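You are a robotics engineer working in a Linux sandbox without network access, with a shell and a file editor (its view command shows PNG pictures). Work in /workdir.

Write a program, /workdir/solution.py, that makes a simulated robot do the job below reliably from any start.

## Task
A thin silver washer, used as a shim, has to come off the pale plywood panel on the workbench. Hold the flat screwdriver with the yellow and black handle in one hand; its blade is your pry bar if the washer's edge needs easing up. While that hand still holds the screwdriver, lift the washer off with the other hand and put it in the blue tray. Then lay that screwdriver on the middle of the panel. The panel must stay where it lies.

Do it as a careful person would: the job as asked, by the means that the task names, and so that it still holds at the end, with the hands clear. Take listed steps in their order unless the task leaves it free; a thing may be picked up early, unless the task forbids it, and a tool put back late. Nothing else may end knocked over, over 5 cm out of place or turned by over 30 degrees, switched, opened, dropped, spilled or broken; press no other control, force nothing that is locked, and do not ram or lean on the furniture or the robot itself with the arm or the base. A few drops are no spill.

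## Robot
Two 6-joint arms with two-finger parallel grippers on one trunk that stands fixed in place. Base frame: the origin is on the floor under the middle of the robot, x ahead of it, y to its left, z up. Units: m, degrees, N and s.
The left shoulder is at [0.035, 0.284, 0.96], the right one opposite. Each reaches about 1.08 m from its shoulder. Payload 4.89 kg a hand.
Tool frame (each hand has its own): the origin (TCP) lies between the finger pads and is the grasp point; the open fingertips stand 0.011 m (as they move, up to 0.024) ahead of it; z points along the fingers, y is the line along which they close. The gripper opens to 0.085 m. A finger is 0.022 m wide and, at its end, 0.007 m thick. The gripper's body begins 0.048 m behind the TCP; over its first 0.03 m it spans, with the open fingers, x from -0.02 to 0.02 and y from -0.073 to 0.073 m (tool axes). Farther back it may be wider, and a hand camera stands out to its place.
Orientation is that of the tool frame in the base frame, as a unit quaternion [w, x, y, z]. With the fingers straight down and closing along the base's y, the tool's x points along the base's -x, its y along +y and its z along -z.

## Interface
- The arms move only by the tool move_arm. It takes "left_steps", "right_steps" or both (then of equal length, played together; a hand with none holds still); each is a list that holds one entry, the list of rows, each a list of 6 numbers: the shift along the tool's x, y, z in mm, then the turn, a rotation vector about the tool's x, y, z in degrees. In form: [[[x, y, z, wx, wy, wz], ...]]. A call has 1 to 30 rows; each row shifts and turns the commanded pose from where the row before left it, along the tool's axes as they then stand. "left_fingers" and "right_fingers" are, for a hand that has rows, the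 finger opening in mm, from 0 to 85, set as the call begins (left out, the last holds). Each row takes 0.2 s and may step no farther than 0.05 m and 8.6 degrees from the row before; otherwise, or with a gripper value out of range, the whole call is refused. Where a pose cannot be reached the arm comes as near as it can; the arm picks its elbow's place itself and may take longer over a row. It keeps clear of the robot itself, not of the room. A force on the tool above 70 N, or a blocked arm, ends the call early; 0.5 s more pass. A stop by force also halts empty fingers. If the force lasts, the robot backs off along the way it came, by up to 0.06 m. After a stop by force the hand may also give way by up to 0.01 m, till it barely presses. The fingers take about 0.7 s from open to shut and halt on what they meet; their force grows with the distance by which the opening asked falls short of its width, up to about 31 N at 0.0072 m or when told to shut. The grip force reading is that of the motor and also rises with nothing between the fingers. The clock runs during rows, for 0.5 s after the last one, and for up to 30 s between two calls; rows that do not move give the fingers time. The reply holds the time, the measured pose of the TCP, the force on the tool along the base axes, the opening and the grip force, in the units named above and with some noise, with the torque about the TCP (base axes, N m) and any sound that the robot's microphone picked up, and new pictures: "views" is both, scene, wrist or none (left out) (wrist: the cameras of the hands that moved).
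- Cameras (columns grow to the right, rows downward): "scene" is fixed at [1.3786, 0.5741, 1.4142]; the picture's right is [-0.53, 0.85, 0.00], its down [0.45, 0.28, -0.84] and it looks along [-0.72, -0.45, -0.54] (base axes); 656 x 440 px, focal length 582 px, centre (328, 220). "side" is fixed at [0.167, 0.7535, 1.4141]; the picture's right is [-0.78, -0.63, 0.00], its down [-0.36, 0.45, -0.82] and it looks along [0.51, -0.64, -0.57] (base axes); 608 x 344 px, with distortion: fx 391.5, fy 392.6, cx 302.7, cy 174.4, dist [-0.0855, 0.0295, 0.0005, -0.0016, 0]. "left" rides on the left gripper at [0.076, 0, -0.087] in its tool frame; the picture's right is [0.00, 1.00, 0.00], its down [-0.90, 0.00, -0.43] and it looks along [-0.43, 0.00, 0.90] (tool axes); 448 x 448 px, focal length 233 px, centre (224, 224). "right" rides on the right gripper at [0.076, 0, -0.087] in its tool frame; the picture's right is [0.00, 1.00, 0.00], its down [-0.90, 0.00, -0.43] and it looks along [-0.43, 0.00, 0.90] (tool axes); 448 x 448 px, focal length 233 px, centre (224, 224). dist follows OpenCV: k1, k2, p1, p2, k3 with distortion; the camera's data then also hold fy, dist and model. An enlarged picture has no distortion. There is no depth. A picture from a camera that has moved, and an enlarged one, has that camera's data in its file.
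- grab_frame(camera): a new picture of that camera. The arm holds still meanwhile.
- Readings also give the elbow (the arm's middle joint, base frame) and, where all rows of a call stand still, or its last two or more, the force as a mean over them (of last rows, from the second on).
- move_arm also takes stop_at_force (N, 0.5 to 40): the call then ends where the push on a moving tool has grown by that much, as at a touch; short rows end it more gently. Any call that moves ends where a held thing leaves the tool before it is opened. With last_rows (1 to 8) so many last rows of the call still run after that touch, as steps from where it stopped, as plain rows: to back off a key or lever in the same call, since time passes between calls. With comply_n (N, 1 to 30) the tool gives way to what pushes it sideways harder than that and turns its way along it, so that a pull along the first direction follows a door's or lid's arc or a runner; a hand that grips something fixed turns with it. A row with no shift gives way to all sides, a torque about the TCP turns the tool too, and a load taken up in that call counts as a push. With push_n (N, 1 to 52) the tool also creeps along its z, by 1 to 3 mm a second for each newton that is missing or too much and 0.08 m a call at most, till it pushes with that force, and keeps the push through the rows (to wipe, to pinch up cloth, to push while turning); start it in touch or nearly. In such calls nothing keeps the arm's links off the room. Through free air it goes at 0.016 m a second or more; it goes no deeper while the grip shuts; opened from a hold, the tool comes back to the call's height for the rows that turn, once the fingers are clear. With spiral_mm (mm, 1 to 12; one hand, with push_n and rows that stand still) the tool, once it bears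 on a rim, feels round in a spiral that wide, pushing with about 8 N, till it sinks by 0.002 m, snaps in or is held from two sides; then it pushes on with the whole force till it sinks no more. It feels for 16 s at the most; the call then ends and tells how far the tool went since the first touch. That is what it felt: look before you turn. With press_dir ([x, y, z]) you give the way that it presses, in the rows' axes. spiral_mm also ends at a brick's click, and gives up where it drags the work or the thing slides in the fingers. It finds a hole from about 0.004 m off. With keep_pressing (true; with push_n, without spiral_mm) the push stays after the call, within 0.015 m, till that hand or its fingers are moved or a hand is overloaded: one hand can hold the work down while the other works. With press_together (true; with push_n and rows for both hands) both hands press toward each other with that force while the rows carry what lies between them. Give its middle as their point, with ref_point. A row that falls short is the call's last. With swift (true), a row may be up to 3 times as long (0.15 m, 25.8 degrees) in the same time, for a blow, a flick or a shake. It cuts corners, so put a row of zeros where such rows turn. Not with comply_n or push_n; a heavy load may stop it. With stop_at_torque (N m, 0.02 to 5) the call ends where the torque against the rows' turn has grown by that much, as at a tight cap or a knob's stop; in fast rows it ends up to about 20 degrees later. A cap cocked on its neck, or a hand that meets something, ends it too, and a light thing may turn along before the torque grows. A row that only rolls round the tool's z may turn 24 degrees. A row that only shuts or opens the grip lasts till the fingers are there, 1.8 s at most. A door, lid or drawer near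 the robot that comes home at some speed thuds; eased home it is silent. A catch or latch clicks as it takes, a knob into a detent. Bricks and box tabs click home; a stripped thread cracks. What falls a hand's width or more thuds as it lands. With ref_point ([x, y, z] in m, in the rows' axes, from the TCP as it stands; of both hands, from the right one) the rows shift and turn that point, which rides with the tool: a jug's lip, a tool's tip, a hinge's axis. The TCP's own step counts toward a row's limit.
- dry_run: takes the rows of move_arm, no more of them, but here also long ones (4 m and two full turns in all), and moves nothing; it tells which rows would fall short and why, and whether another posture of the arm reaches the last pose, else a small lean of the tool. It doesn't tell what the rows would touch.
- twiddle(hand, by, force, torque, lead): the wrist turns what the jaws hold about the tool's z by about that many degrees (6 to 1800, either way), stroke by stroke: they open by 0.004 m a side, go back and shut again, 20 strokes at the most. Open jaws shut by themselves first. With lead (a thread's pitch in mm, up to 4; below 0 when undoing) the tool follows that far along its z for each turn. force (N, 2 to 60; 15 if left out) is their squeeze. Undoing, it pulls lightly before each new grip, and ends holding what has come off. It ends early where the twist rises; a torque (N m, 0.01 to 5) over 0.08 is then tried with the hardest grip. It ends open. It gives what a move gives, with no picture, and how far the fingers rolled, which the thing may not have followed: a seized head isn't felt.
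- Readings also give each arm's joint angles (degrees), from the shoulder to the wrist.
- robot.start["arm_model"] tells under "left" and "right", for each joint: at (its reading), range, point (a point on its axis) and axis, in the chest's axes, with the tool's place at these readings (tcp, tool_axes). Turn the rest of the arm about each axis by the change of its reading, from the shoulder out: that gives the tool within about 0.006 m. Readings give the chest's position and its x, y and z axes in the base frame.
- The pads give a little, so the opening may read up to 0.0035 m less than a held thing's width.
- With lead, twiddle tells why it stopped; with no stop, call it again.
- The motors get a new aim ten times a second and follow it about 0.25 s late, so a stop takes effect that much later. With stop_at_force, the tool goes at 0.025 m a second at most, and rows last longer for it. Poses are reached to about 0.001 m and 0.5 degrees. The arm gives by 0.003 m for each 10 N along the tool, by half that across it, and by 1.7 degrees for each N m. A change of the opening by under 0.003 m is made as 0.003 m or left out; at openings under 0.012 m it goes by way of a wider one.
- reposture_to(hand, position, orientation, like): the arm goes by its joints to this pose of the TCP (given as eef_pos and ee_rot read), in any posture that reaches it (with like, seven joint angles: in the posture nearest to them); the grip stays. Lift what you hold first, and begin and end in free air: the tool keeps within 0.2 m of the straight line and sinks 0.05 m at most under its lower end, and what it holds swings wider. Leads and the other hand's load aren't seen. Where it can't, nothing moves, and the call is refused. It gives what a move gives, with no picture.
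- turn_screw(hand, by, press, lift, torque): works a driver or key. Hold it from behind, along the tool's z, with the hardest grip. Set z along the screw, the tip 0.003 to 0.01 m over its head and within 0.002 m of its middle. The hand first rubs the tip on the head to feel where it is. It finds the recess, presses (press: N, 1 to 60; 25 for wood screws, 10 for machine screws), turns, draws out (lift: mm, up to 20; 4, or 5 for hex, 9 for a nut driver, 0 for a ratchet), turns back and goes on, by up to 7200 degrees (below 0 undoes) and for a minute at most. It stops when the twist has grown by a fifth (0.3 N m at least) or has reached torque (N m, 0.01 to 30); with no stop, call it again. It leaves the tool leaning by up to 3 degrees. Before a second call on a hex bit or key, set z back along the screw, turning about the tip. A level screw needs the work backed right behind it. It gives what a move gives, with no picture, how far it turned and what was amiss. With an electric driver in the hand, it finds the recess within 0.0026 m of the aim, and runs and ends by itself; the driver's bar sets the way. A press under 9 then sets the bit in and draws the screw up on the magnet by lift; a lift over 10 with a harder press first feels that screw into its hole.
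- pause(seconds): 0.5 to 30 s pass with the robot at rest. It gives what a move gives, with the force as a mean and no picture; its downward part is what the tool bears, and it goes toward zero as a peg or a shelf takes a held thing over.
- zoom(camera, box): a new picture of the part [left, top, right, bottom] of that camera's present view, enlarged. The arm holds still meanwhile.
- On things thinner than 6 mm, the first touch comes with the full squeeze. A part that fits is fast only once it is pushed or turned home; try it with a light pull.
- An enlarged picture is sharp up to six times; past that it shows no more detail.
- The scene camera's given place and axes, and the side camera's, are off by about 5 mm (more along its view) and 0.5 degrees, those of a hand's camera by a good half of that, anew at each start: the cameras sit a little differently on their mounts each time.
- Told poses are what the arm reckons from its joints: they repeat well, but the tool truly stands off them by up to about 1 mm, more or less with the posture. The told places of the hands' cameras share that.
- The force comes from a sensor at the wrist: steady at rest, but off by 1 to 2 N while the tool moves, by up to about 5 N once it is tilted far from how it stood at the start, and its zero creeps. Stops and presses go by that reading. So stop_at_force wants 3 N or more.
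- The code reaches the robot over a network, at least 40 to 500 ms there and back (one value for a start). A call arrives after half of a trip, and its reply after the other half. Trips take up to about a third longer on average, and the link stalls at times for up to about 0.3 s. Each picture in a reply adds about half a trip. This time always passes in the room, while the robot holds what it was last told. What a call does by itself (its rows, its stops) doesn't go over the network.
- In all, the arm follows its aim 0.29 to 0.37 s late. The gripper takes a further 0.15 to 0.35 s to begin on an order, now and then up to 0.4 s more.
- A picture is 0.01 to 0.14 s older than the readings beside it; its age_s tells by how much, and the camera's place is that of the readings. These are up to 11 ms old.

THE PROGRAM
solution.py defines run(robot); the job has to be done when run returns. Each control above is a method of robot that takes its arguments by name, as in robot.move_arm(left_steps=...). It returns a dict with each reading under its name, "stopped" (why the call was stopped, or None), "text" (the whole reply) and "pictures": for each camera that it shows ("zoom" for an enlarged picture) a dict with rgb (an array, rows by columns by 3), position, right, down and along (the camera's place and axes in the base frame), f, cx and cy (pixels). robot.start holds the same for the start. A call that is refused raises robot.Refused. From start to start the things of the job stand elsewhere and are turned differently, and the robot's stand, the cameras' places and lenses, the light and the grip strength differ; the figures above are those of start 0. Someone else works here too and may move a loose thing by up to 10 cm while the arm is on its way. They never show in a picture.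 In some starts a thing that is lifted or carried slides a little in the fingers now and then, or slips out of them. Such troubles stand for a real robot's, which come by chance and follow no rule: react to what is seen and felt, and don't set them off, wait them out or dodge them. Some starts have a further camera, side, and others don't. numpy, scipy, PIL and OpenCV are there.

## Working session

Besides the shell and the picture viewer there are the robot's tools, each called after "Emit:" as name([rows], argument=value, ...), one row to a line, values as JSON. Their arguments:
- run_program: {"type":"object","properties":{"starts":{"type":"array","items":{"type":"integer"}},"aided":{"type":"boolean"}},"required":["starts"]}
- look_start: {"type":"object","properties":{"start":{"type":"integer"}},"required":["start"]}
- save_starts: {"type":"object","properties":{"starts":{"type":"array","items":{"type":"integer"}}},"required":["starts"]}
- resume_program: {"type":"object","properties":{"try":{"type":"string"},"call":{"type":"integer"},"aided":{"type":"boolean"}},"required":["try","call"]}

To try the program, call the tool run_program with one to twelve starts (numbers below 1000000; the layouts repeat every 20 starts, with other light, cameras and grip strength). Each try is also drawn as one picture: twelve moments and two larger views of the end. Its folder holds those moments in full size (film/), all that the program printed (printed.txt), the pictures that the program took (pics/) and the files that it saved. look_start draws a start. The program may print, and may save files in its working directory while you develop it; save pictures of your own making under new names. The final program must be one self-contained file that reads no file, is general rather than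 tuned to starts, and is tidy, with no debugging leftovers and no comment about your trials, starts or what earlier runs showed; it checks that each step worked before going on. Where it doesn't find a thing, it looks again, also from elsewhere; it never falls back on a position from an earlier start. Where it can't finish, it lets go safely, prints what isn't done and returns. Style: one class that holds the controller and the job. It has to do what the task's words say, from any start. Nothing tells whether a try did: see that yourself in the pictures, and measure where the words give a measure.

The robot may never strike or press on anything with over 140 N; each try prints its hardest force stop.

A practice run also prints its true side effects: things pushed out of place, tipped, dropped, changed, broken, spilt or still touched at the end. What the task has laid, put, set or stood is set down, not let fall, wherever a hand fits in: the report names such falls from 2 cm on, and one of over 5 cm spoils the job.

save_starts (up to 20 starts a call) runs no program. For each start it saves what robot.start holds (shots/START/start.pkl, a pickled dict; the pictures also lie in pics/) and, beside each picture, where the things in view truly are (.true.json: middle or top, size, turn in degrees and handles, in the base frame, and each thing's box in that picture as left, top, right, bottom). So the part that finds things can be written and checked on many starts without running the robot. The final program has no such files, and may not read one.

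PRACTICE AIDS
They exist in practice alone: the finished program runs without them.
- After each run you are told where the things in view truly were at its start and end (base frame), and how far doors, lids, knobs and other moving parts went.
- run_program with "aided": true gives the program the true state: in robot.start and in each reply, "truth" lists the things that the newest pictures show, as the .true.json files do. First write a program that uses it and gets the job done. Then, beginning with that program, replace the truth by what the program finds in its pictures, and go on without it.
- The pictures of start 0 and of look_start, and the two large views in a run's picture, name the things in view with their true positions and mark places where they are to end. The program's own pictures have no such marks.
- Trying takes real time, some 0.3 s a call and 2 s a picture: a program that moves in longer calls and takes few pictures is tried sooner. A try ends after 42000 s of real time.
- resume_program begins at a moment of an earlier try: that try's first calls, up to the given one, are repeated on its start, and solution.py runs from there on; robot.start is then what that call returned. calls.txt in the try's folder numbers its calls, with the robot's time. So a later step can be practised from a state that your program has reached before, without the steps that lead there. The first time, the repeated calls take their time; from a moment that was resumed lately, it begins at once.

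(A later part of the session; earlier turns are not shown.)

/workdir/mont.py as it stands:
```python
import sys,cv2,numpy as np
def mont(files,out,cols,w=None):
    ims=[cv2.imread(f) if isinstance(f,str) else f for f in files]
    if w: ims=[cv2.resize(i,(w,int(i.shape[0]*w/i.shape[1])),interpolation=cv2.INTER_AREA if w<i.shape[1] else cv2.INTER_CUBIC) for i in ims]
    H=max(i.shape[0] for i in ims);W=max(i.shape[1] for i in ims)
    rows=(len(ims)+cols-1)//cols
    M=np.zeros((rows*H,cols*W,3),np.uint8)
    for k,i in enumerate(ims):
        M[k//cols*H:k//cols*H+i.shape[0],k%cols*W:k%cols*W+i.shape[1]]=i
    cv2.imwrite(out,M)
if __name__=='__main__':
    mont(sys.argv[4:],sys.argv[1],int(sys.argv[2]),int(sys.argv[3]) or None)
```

View /workdir/v/a.png

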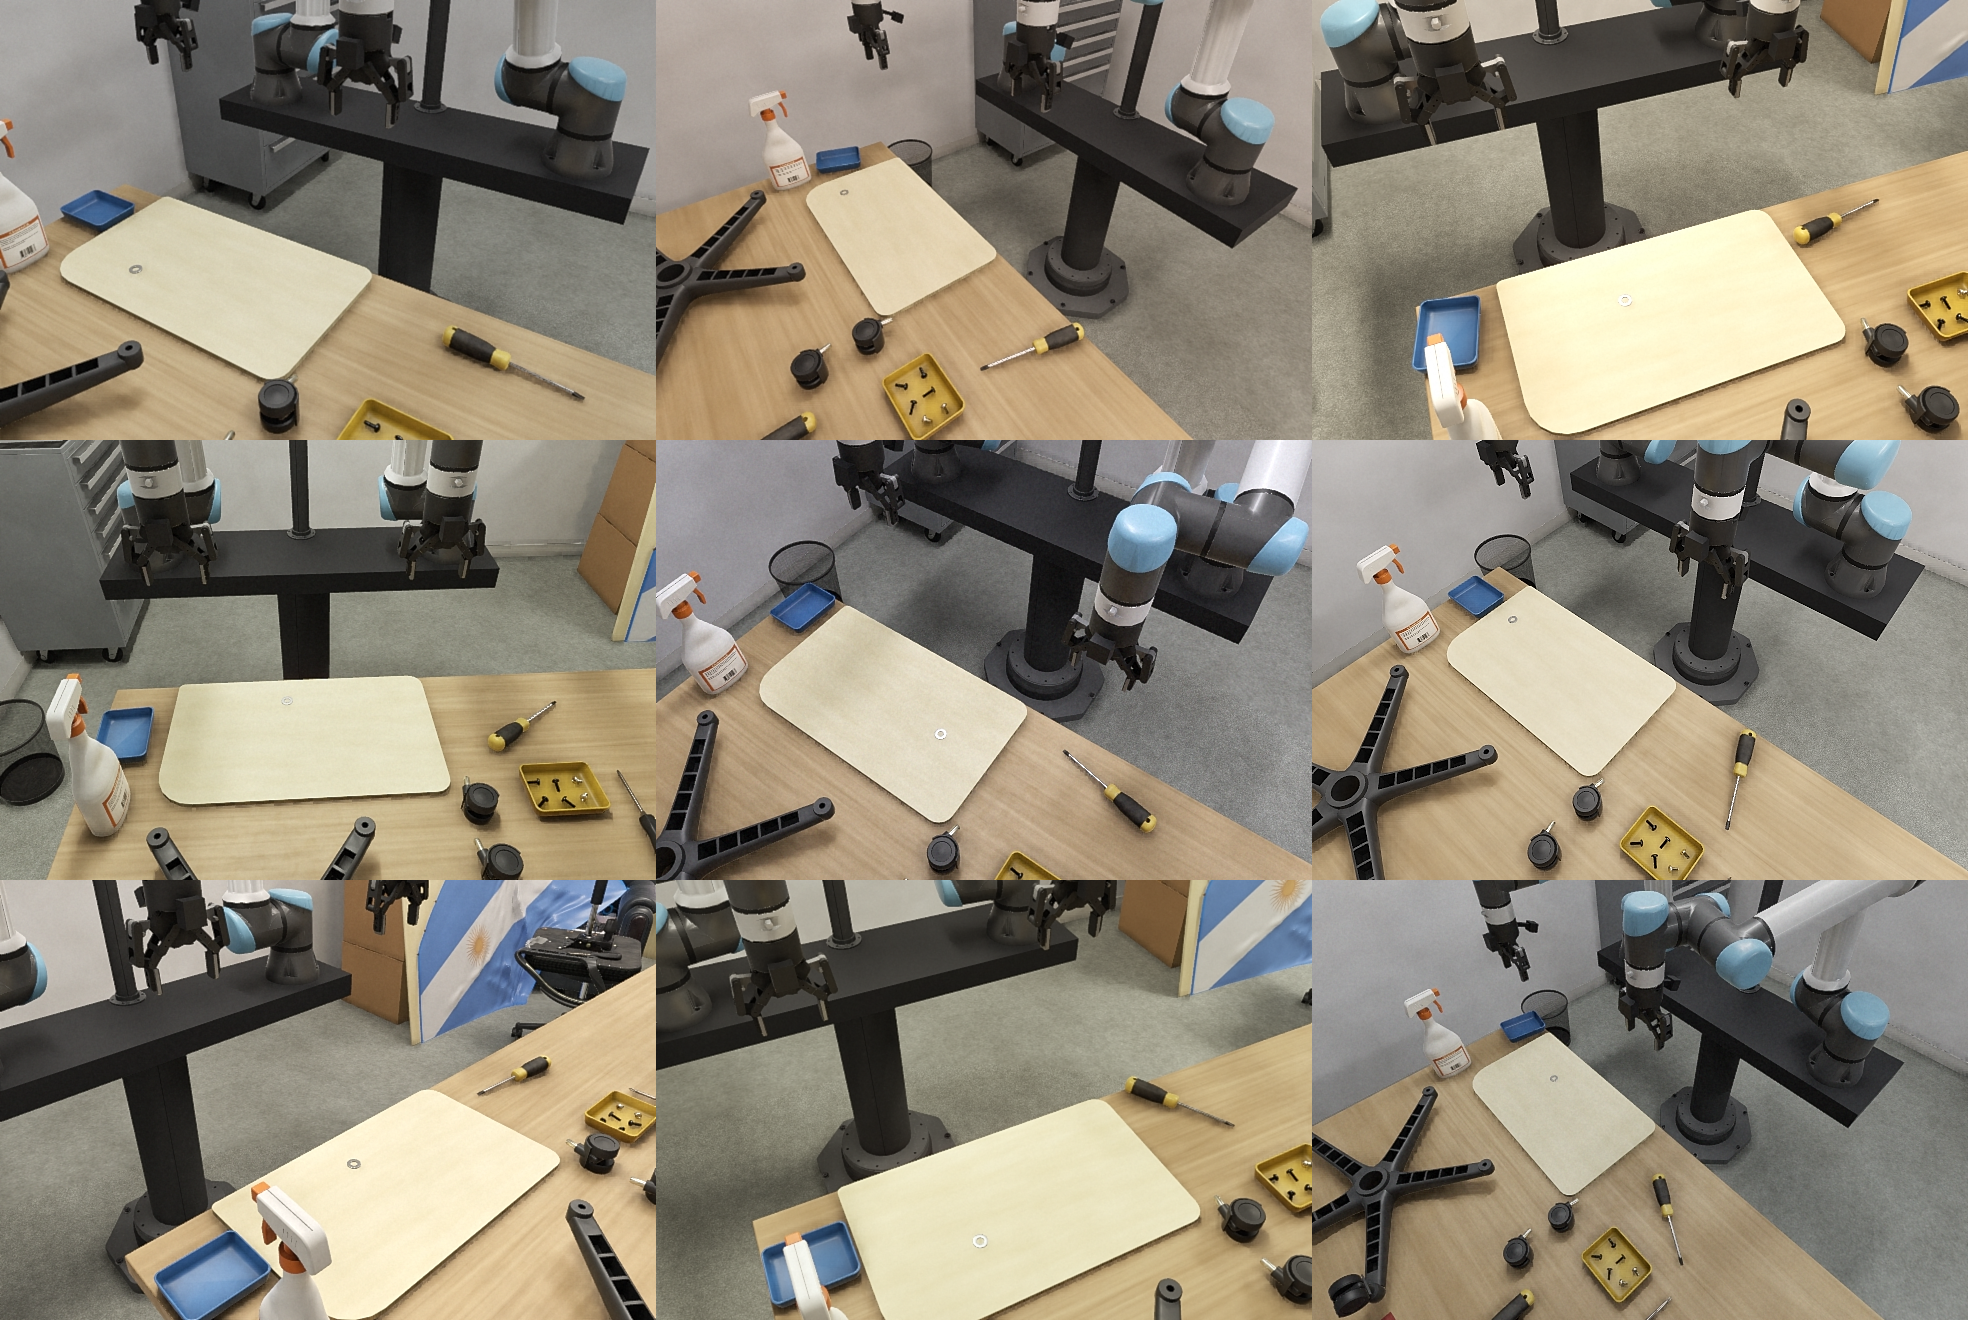

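View /workdir/v/b.png

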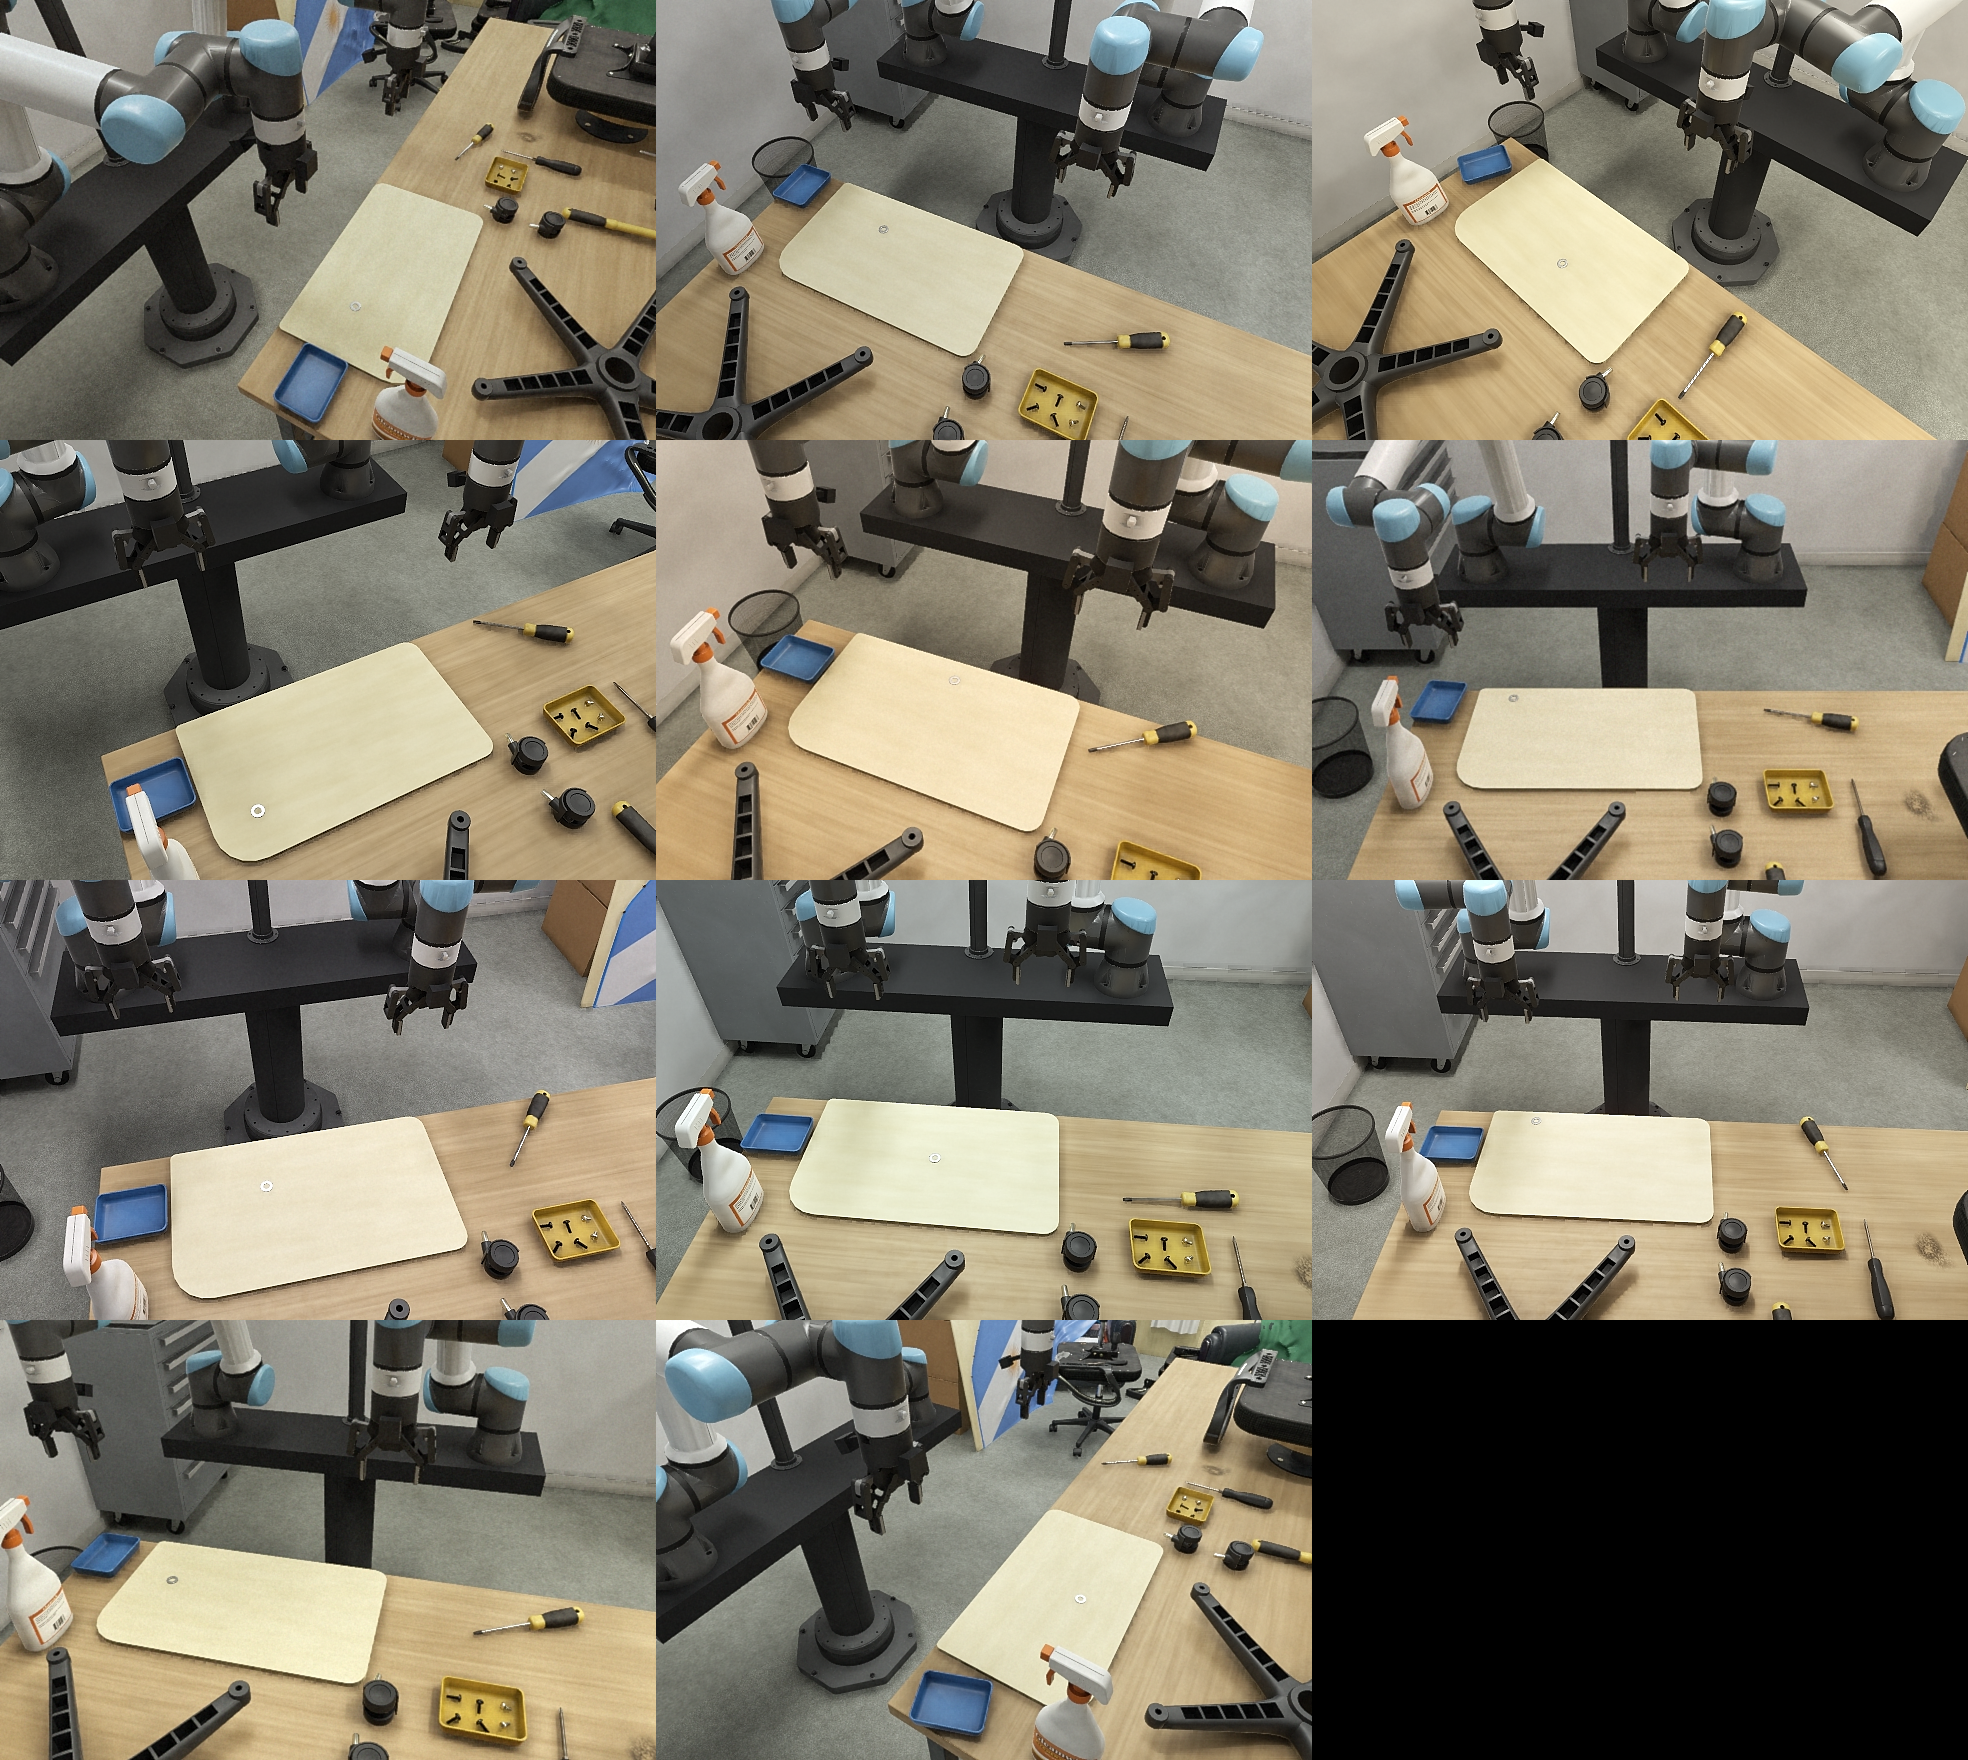

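```bash
cd /workdir; python3 mont.py v/a.png 5 400 shots/{0..19}/pics/000_left.png;python3 mont.py v/b.png 5 400 shots/{0..19}/pics/000_right.png
```

```text
(no output)
```

View /workdir/v/a.png

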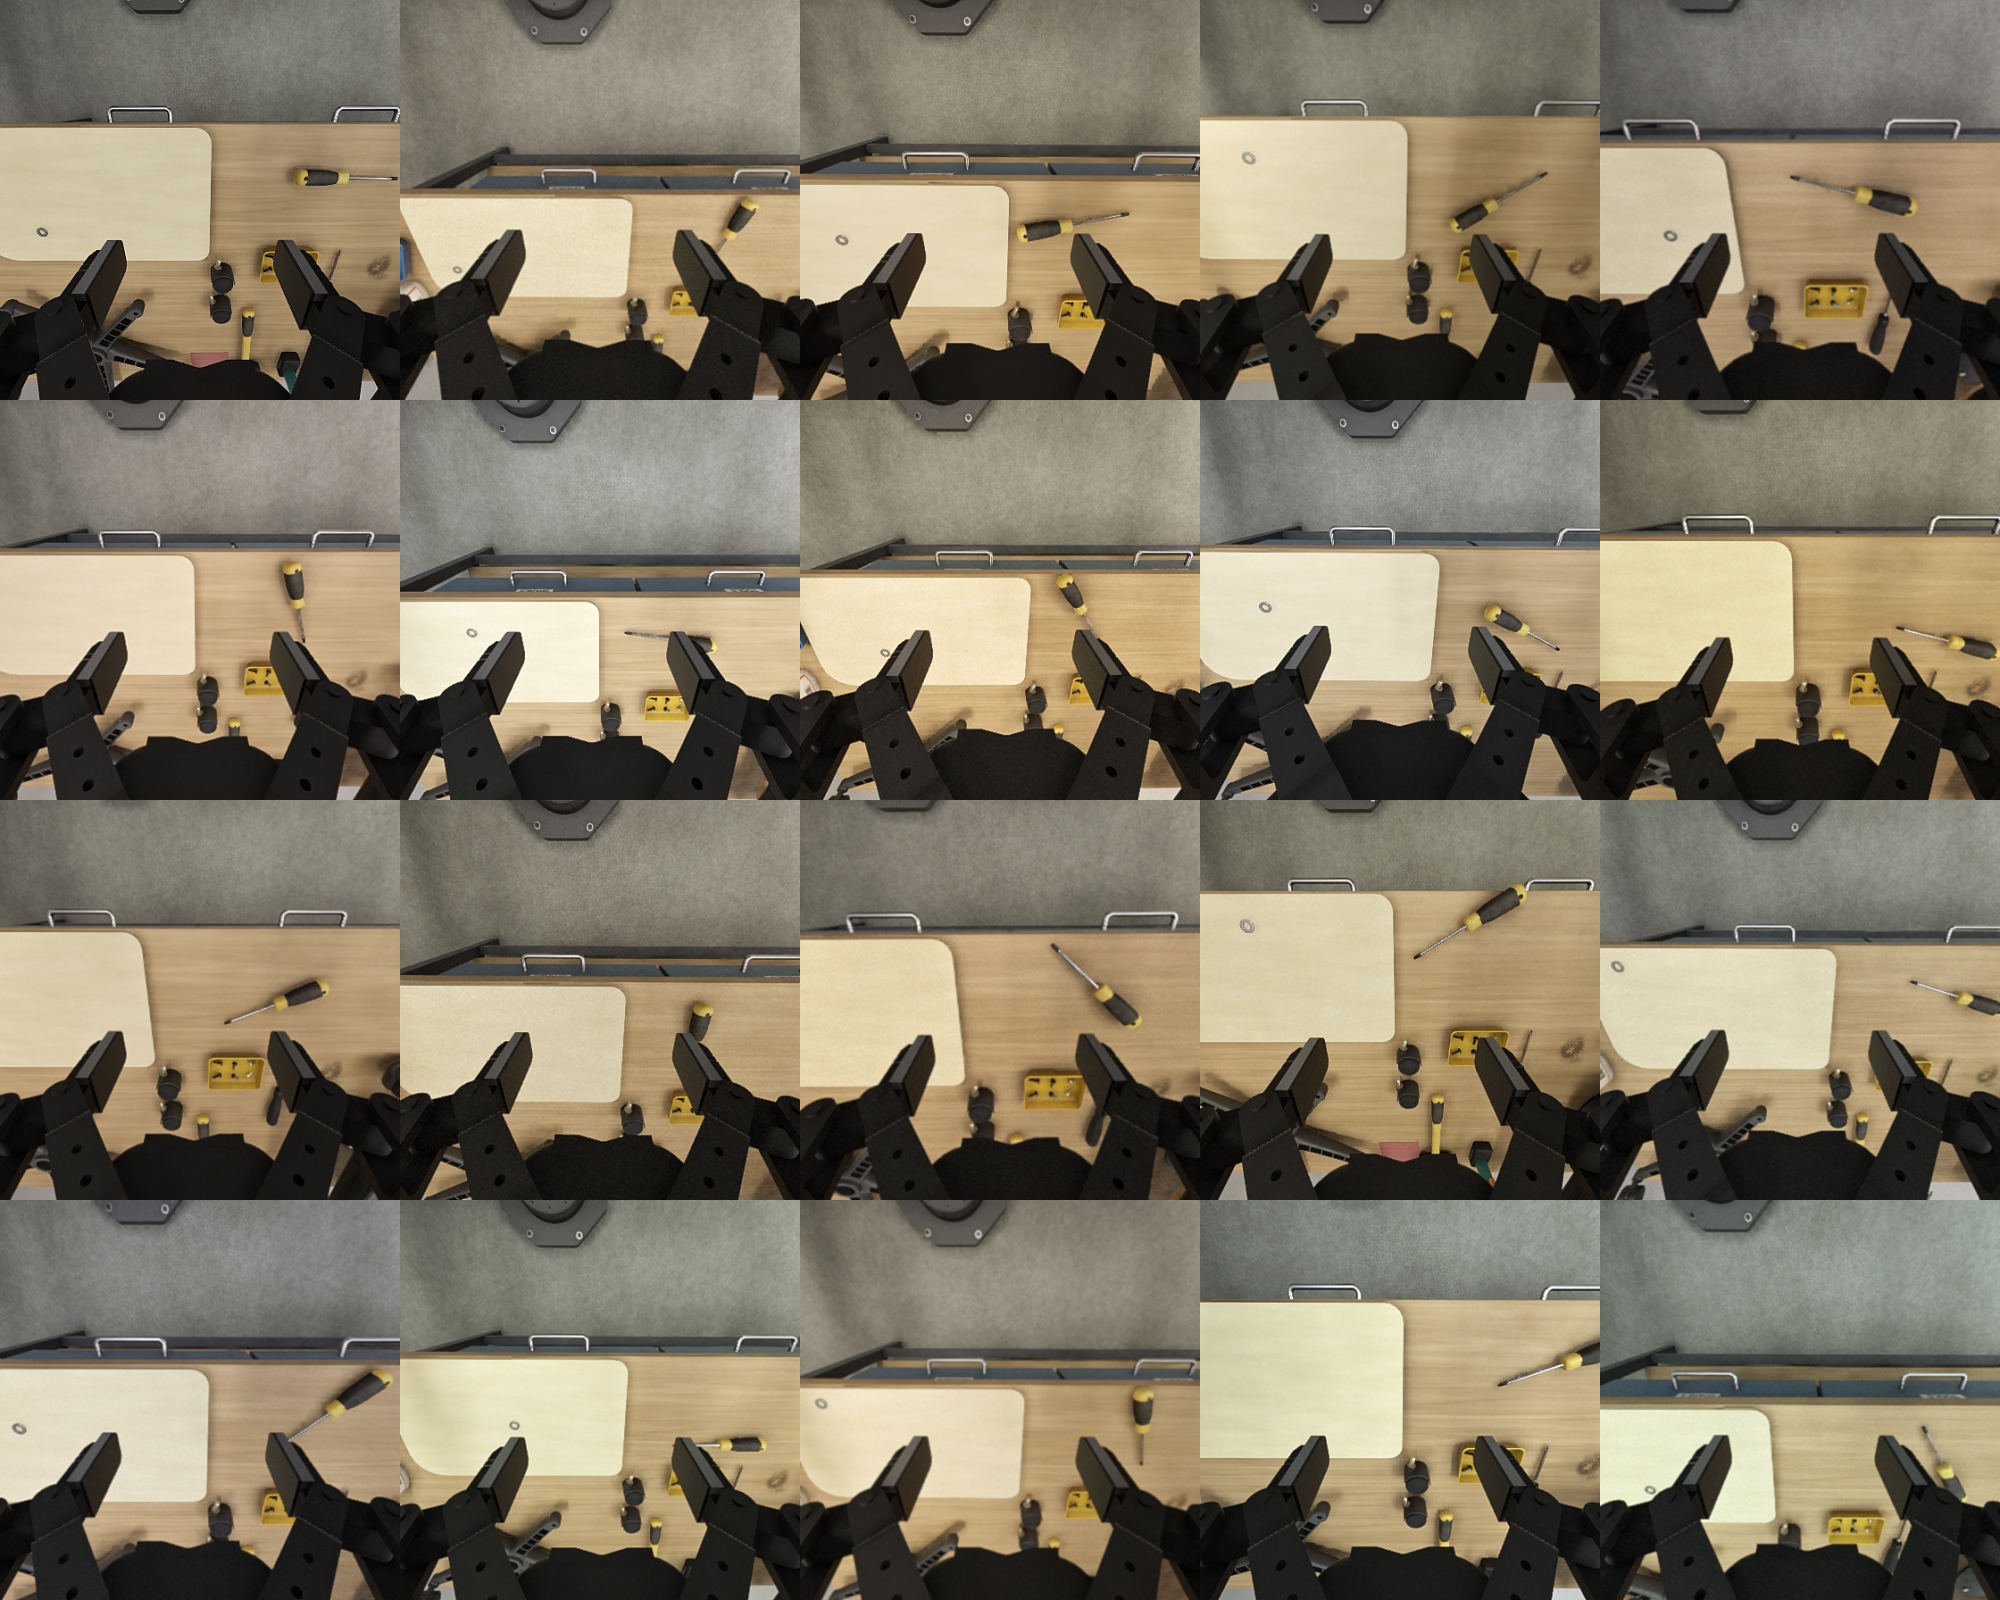

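View /workdir/v/b.png

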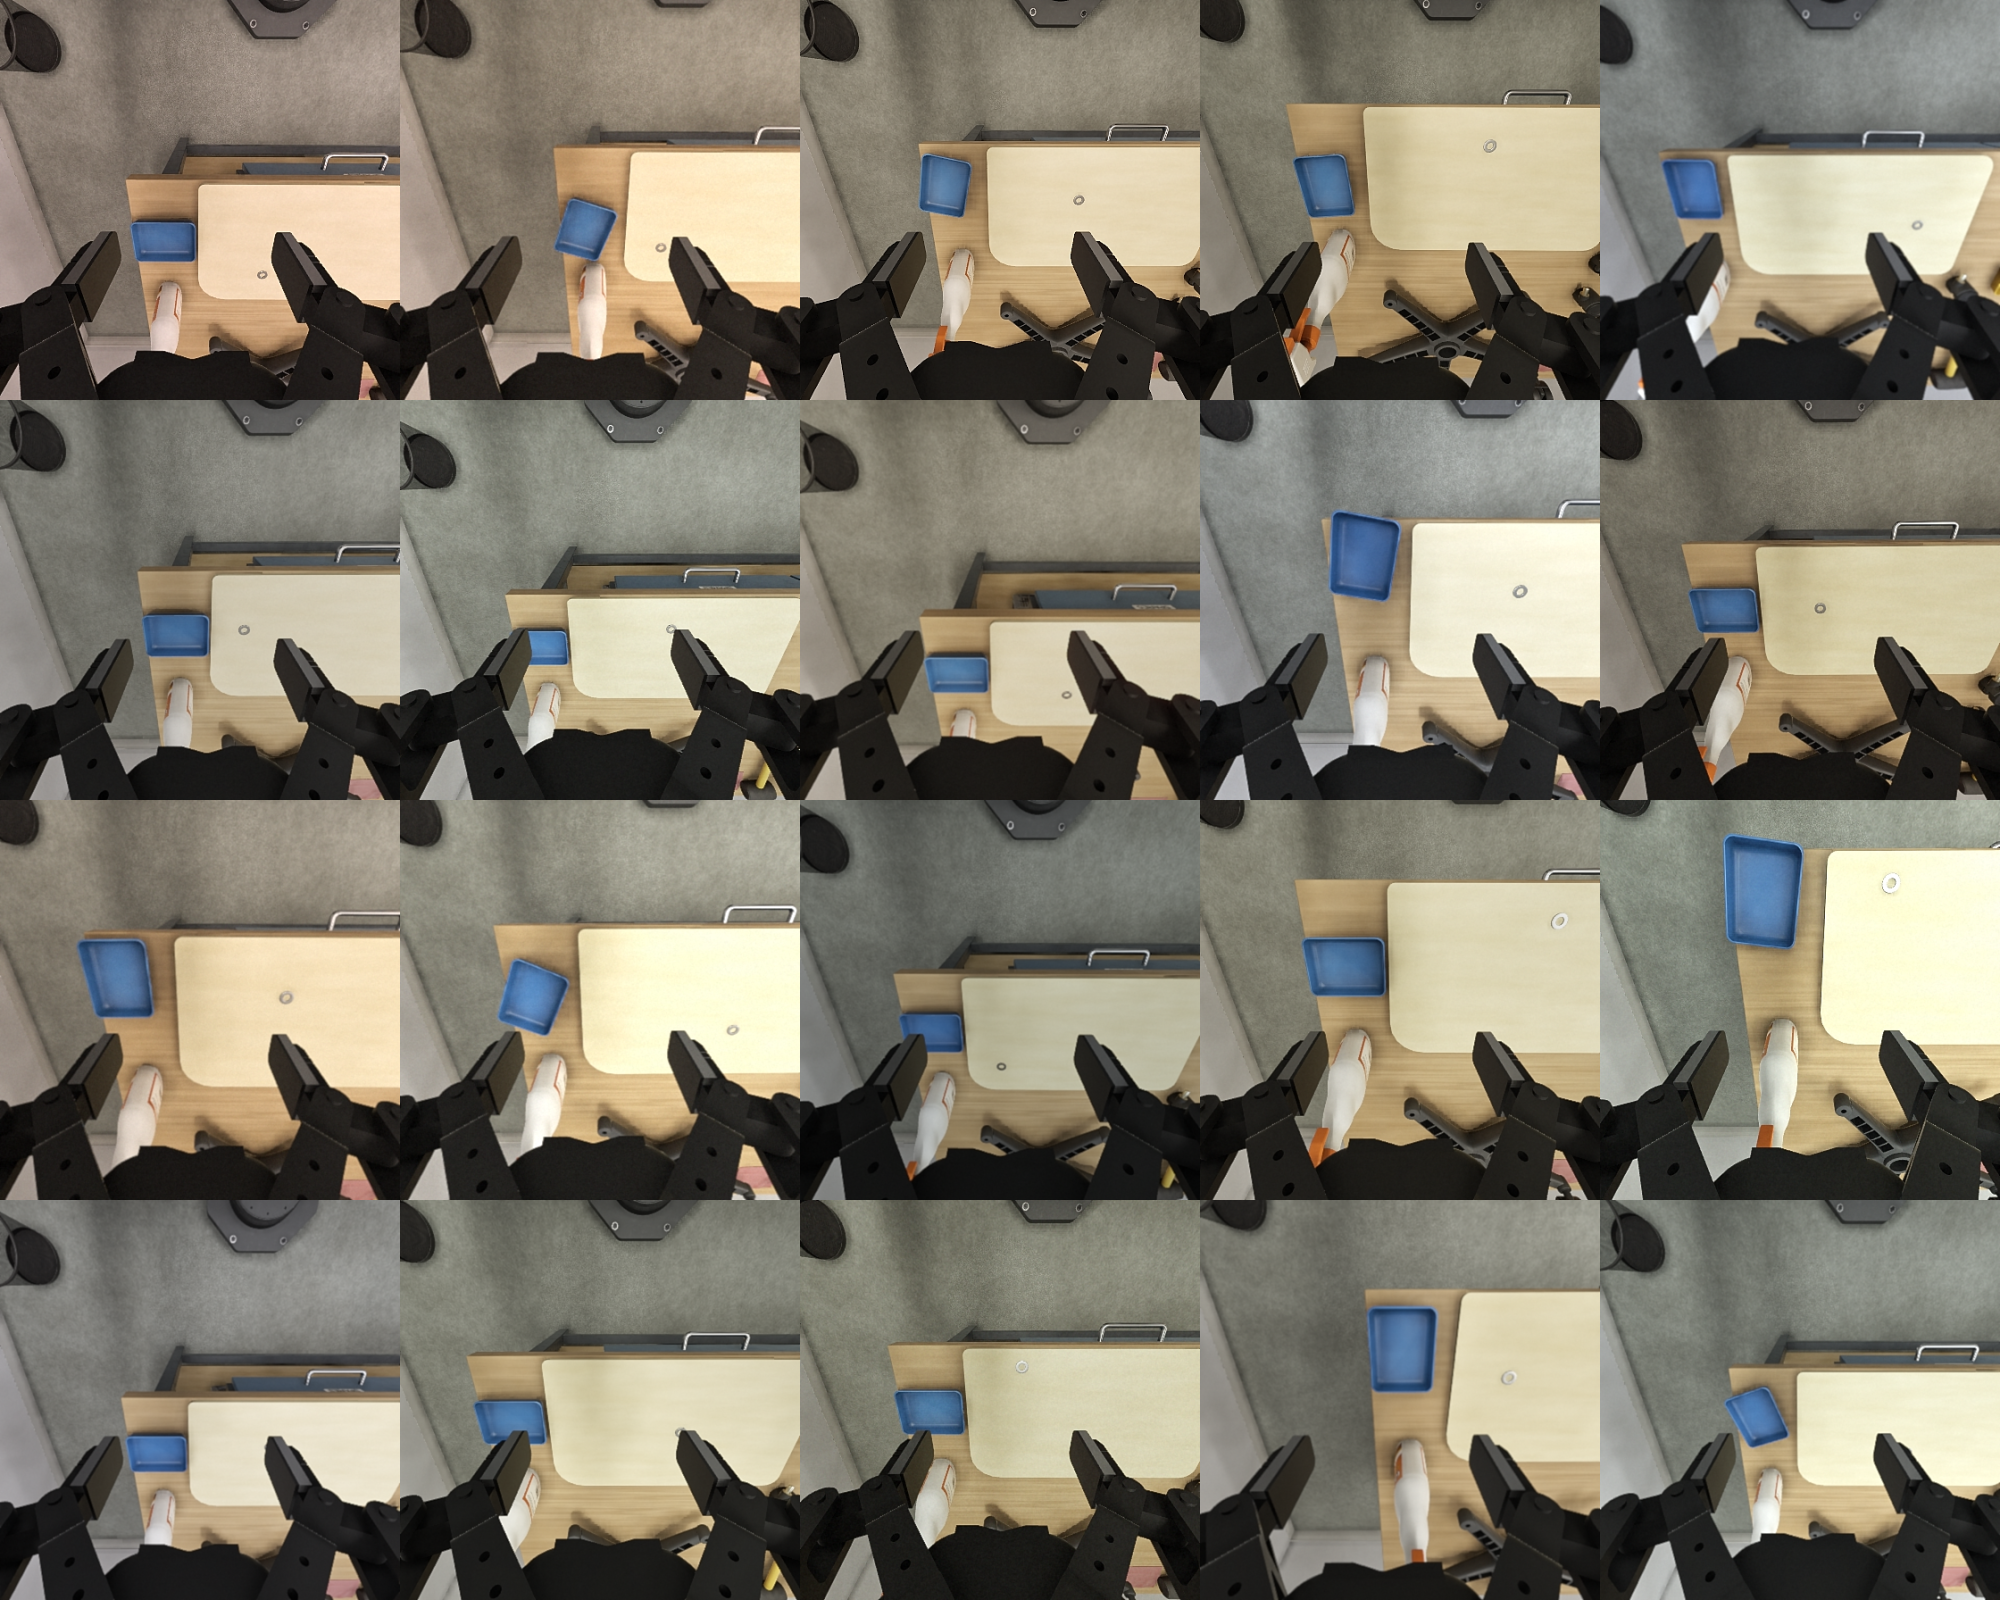

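```bash
cd /workdir; cat > solution.py <<'E'
import numpy as np
from scipy.spatial.transform import Rotation as Rot
DOWN=Rot.from_quat([0,1,0,0])
def down(yaw): return Rot.from_euler('z',yaw,degrees=True)*DOWN
class J:
    def __init__(s,robot):
        s.r=robot; s.st=robot.start
        s.T={t['name']:t for t in robot.start['truth']} if isinstance(robot.start['truth'],list) else None
        print(robot.start['truth'])
    def pose(s,h):
        q=s.st[h+'_ee_rot']; return np.array(s.st[h+'_eef_pos']),Rot.from_quat([q[1],q[2],q[3],q[0]])
    def go(s,h,p,R=None,fingers=None,step=0.03,extra=0,**kw):
        p0,R0=s.pose(h); R=R0 if R is None else R; p=np.array(p)
        rv=(R0.inv()*R).as_rotvec()
        n=int(max(1,np.ceil(np.linalg.norm(p-p0)/step),np.ceil(np.degrees(np.linalg.norm(rv))/8)))
        rows=[]
        for i in range(n):
            Ri=R0*Rot.from_rotvec(rv*i/n)
            rows.append(list(Ri.inv().apply((p-p0)/n)*1000)+list(np.degrees(rv/n)))
        rows+=[[0]*6]*extra
        a={h+'_steps':[[[float(x) for x in r] for r in rows]]}
        if fingers is not None: a[h+'_fingers']=fingers
        s.st=s.r.move_arm(**a,**kw); s.log(h)
        return s.st
    def log(s,h):
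        t=s.st; print(round(t['time'],1),h,t[h+'_eef_pos'],t[h+'_ee_rot'],'F',t[h+'_ft_force'],'M',t[h+'_moment'],'w',t[h+'_grip_width'],t[h+'_gripper_force'],t['stopped'])
    def fing(s,h,w,n=4,**kw):
        s.st=s.r.move_arm(**{h+'_steps':[[[0]*6]*n],h+'_fingers':w},**kw); s.log(h)
def run(robot):
    j=J(robot)
    T=j.T
    W=np.array(T['washer']['centre']); P=np.array(T['plywood back blank']['centre']); S=T['flat screwdriver']; 
    H=np.array(S['handles'][0]); yaw=S['yaw']
    y=(yaw+90)%180-90
    j.go('left',[H[0],H[1],1.0],down(0),views='wrist')
    j.go('right',[P[0],P[1]-0.05,1.12],down(0),views='wrist')
    j.go('left',[H[0],H[1],0.87],down(y),views='wrist')
    j.go('left',[H[0],H[1],0.79],down(y),fingers=55,views='wrist')
    j.go('left',[H[0],H[1],0.776],down(y))
    j.fing('left',0,views='wrist')
    j.go('left',[H[0],H[1],0.81],down(y),views='both')
    print(j.st['text'])
    for w in (85,60,45,36,30,24,0):
        j.go('right',[P[0],P[1],0.80],down(0),fingers=w,extra=3)
        j.go('right',[P[0],P[1],0.76],down(0),step=0.002,stop_at_force=4)
        print(j.st['text'].split('\n')[0:2])
        j.st=robot.pause(seconds=0.5); j.log('right')
    j.go('right',[P[0],P[1],0.82],down(0),fingers=85)
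    j.go('right',[W[0],W[1],0.88],down(0),views='wrist')
    j.go('right',[W[0],W[1],0.80],down(0),fingers=38,views='wrist')
    j.go('right',[W[0],W[1],0.77],down(0),step=0.002,stop_at_force=4,views='wrist')
    j.fing('right',0,views='wrist')
    p,_=j.pose('right')
    j.go('right',p+[0,0,0.03],down(0),step=0.005,views='both')
    robot.zoom(camera='right',box=[149,170,299,320])
    print(j.st['text'])
E
```

```text
(no output)
```

Emit:
run_program(starts=[0], aided=true)

```text
start 0: the program ran to its end; ended at 68 s after 35 calls; force stops 0; side effects: flat screwdriver is still touched; washer is still touched; picture: runs/002_start0/film.png
truly, at the start (base frame, m): flat screwdriver middle [0.701, 0.473, 0.765], turned 88.0 degrees; washer middle [0.83, -0.18, 0.762], turned 85.0 degrees; parts tray middle [0.73, -0.4, 0.763], turned 90.0 degrees; plywood back blank middle [0.76, -0.065, 0.755], turned 0.0 degrees; spray bottle trigger middle [0.873, -0.4, 0.975], turned to -0.0 degrees (shut 0.0, open 20.0); castor middle [0.911, 0.222, 0.776], turned 80.0 degrees; third swivel hood of the base middle [0.937, 0.228, 0.776], turned to -0.0 degrees (shut 0.0, open 360.0); spray bottle middle [0.91, -0.4, 0.885], turned 0.0 degrees; third twin wheel of the base middle [0.956, 0.232, 0.776], turned to 0.0 degrees (shut 0.0, open 360.0); long screw middle [0.903, 0.348, 0.759], turned 27.0 degrees
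truly, at the end (base frame, m): flat screwdriver middle [0.701, 0.474, 0.799], turned 88.0 degrees; washer middle [0.83, -0.181, 0.791], turned 85.0 degrees; parts tray middle [0.73, -0.4, 0.763], turned 90.0 degrees; plywood back blank middle [0.76, -0.065, 0.755], turned 0.0 degrees; short screw middle [0.905, 0.43, 0.759], turned -50.0 degrees; long screw middle [0.914, 0.388, 0.759], turned 121.0 degrees; long screw middle [0.903, 0.348, 0.759], turned 27.0 degrees; parts tray middle [0.925, 0.39, 0.763], turned 90.0 degrees; spray bottle middle [0.91, -0.4, 0.885], turned 0.0 degrees; short screw middle [0.939, 0.427, 0.759], turned -3.0 degrees; tool drawer middle [0.785, 0.56, 0.625], slid to 0.0 (shut 0.0, open 0.36); long screw middle [0.95, 0.394, 0.759], turned 168.0 degrees; long screw middle [0.947, 0.348, 0.759], turned 74.0 degrees; spray bottle trigger middle [0.873, -0.4, 0.975], turned to -0.0 degrees (shut 0.0, open 20.0); castor middle [0.911, 0.222, 0.776], turned 80.0 degrees; spares drawer middle [0.785, 0.04, 0.625], slid to 0.0 (shut 0.0, open 0.36)
truly, parts that move: spray bottle trigger turns from 0 (shut) to 20 (open) degrees: -0 at the start, -0 to -0 on the way, -0 at the end; third swivel hood of the base turns from 0 (shut) to 360 (open) degrees: -0 at the start, -0 to -0 on the way, -0 at the end; third twin wheel of the base turns from 0 (shut) to 360 (open) degrees: 0 at the start, 0 to 0 on the way, 0 at the end; tool drawer slides from 0 (shut) to 360 (open) mm: 0 at the start, 0 to 0 on the way, 0 at the end; spares drawer slides from 0 (shut) to 360 (open) mm: 0 at the start, 0 to 0 on the way, 0 at the end
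d; the commanded pose now lies on the row's line, as far along as the tool got
['time: 48.6', 'left_eef_pos: [0.699, 0.4137, 0.8099]']
49.7 right [0.7601, -0.065, 0.785] [-0.002, 0.003, 1.0, 0.0] F [-0.8, -0.3, 0.0] M [0.04, -0.1, 0.03] w 0.0241 0.1 None
51.2 right [0.7599, -0.065, 0.8002] [-0.002, -0.002, 1.0, 0.0] F [-0.4, -0.3, -0.5] M [0.04, -0.06, -0.01] w 0.0 24.1 None
53.9 right [0.7601, -0.0651, 0.7846] [-0.002, -0.002, 1.0, 0.0] F [-0.2, 0.2, 0.4] M [-0.05, -0.03, 0.02] w 0.0 20.8 stopped in row 11 (right hand): the force on the tool changed by as much as was asked; the commanded pose now lies on the row's line, as far along as the tool got
['time: 53.9', 'left_eef_pos: [0.6989, 0.4137, 0.81]']
55.0 right [0.7601, -0.0651, 0.7846] [-0.002, -0.002, 1.0, 0.0] F [-0.1, 0.3, 0.0] M [-0.06, -0.04, 0.03] w 0.0 24.1 None
56.8 right [0.7592, -0.0649, 0.8197] [0.002, 0.002, 1.0, 0.002] F [-0.2, -0.4, -0.7] M [0.05, -0.03, 0.01] w 0.0853 0.0 None
58.5 right [0.8306, -0.1798, 0.8804] [0.0, 0.002, 1.0, 0.001] F [-0.3, -0.2, -0.4] M [0.01, -0.03, 0.01] w 0.0853 0.0 None
60.5 right [0.8297, -0.1803, 0.8003] [0.0, -0.004, 1.0, -0.003] F [-0.7, -0.5, -0.3] M [0.07, -0.09, 0.03] w 0.038 0.0 None
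63.6 right [0.8297, -0.1801, 0.7836] [-0.002, 0.001, 1.0, 0.0] F [-0.8, -0.7, 0.1] M [0.07, -0.13, 0.03] w 0.038 0.0 stopped in row 12 (right hand): the force on the tool changed by as much as was asked; the commanded pose now lies on the row's line, as far along as the tool got
65.7 right [0.8296, -0.18, 0.7848] [-0.002, 0.001, 1.0, 0.0] F [-2.0, -0.5, 2.4] M [0.03, -0.21, 0.02] w 0.0241 30.0 None
67.9 right [0.8292, -0.18, 0.8132] [0.001, 0.001, 1.0, 0.003] F [0.4, -0.5, -1.2] M [0.07, 0.06, -0.01] w 0.0241 31.0 None
time: 67.9
left_eef_pos: [0.6989, 0.4137, 0.8099]
left_ee_rot: [0.001, -0.695, 0.719, 0.001]
left_ft_force: [0.3, -0.1, -0.4]
left_moment: [-0.05, 0.06, -0.03]
left_grip_width: 0.0331
left_gripper_force: 30.6
left_joint angles: [-11.5, 33.4, 0.0, 98.8, 132.2, 90.1, 76.5]
left_elbow: [0.2902, 0.4601, 1.3151]
right_eef_pos: [0.8292, -0.18, 0.8132]
right_ee_rot: [0.001, 0.001, 1.0, 0.003]
right_ft_force: [0.4, -0.5, -1.2]
right_moment: [0.07, 0.06, -0.01]
right_grip_width: 0.0241
right_gripper_force: 31.0
right_joint angles: [7.7, 52.6, 0.0, 62.1, 114.8, 89.7, 7.8]
right_elbow: [0.394, -0.368, 1.218]
right joints allow a turn about the tool's z of: [160.0, -180.0]
chest position: [0.0, -0.0, 0.96]
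chest axes: [[1.0, 0.0, 0.0], [0.0, 1.0, 0.0], [0.0, 0.0, 1.0]]
```

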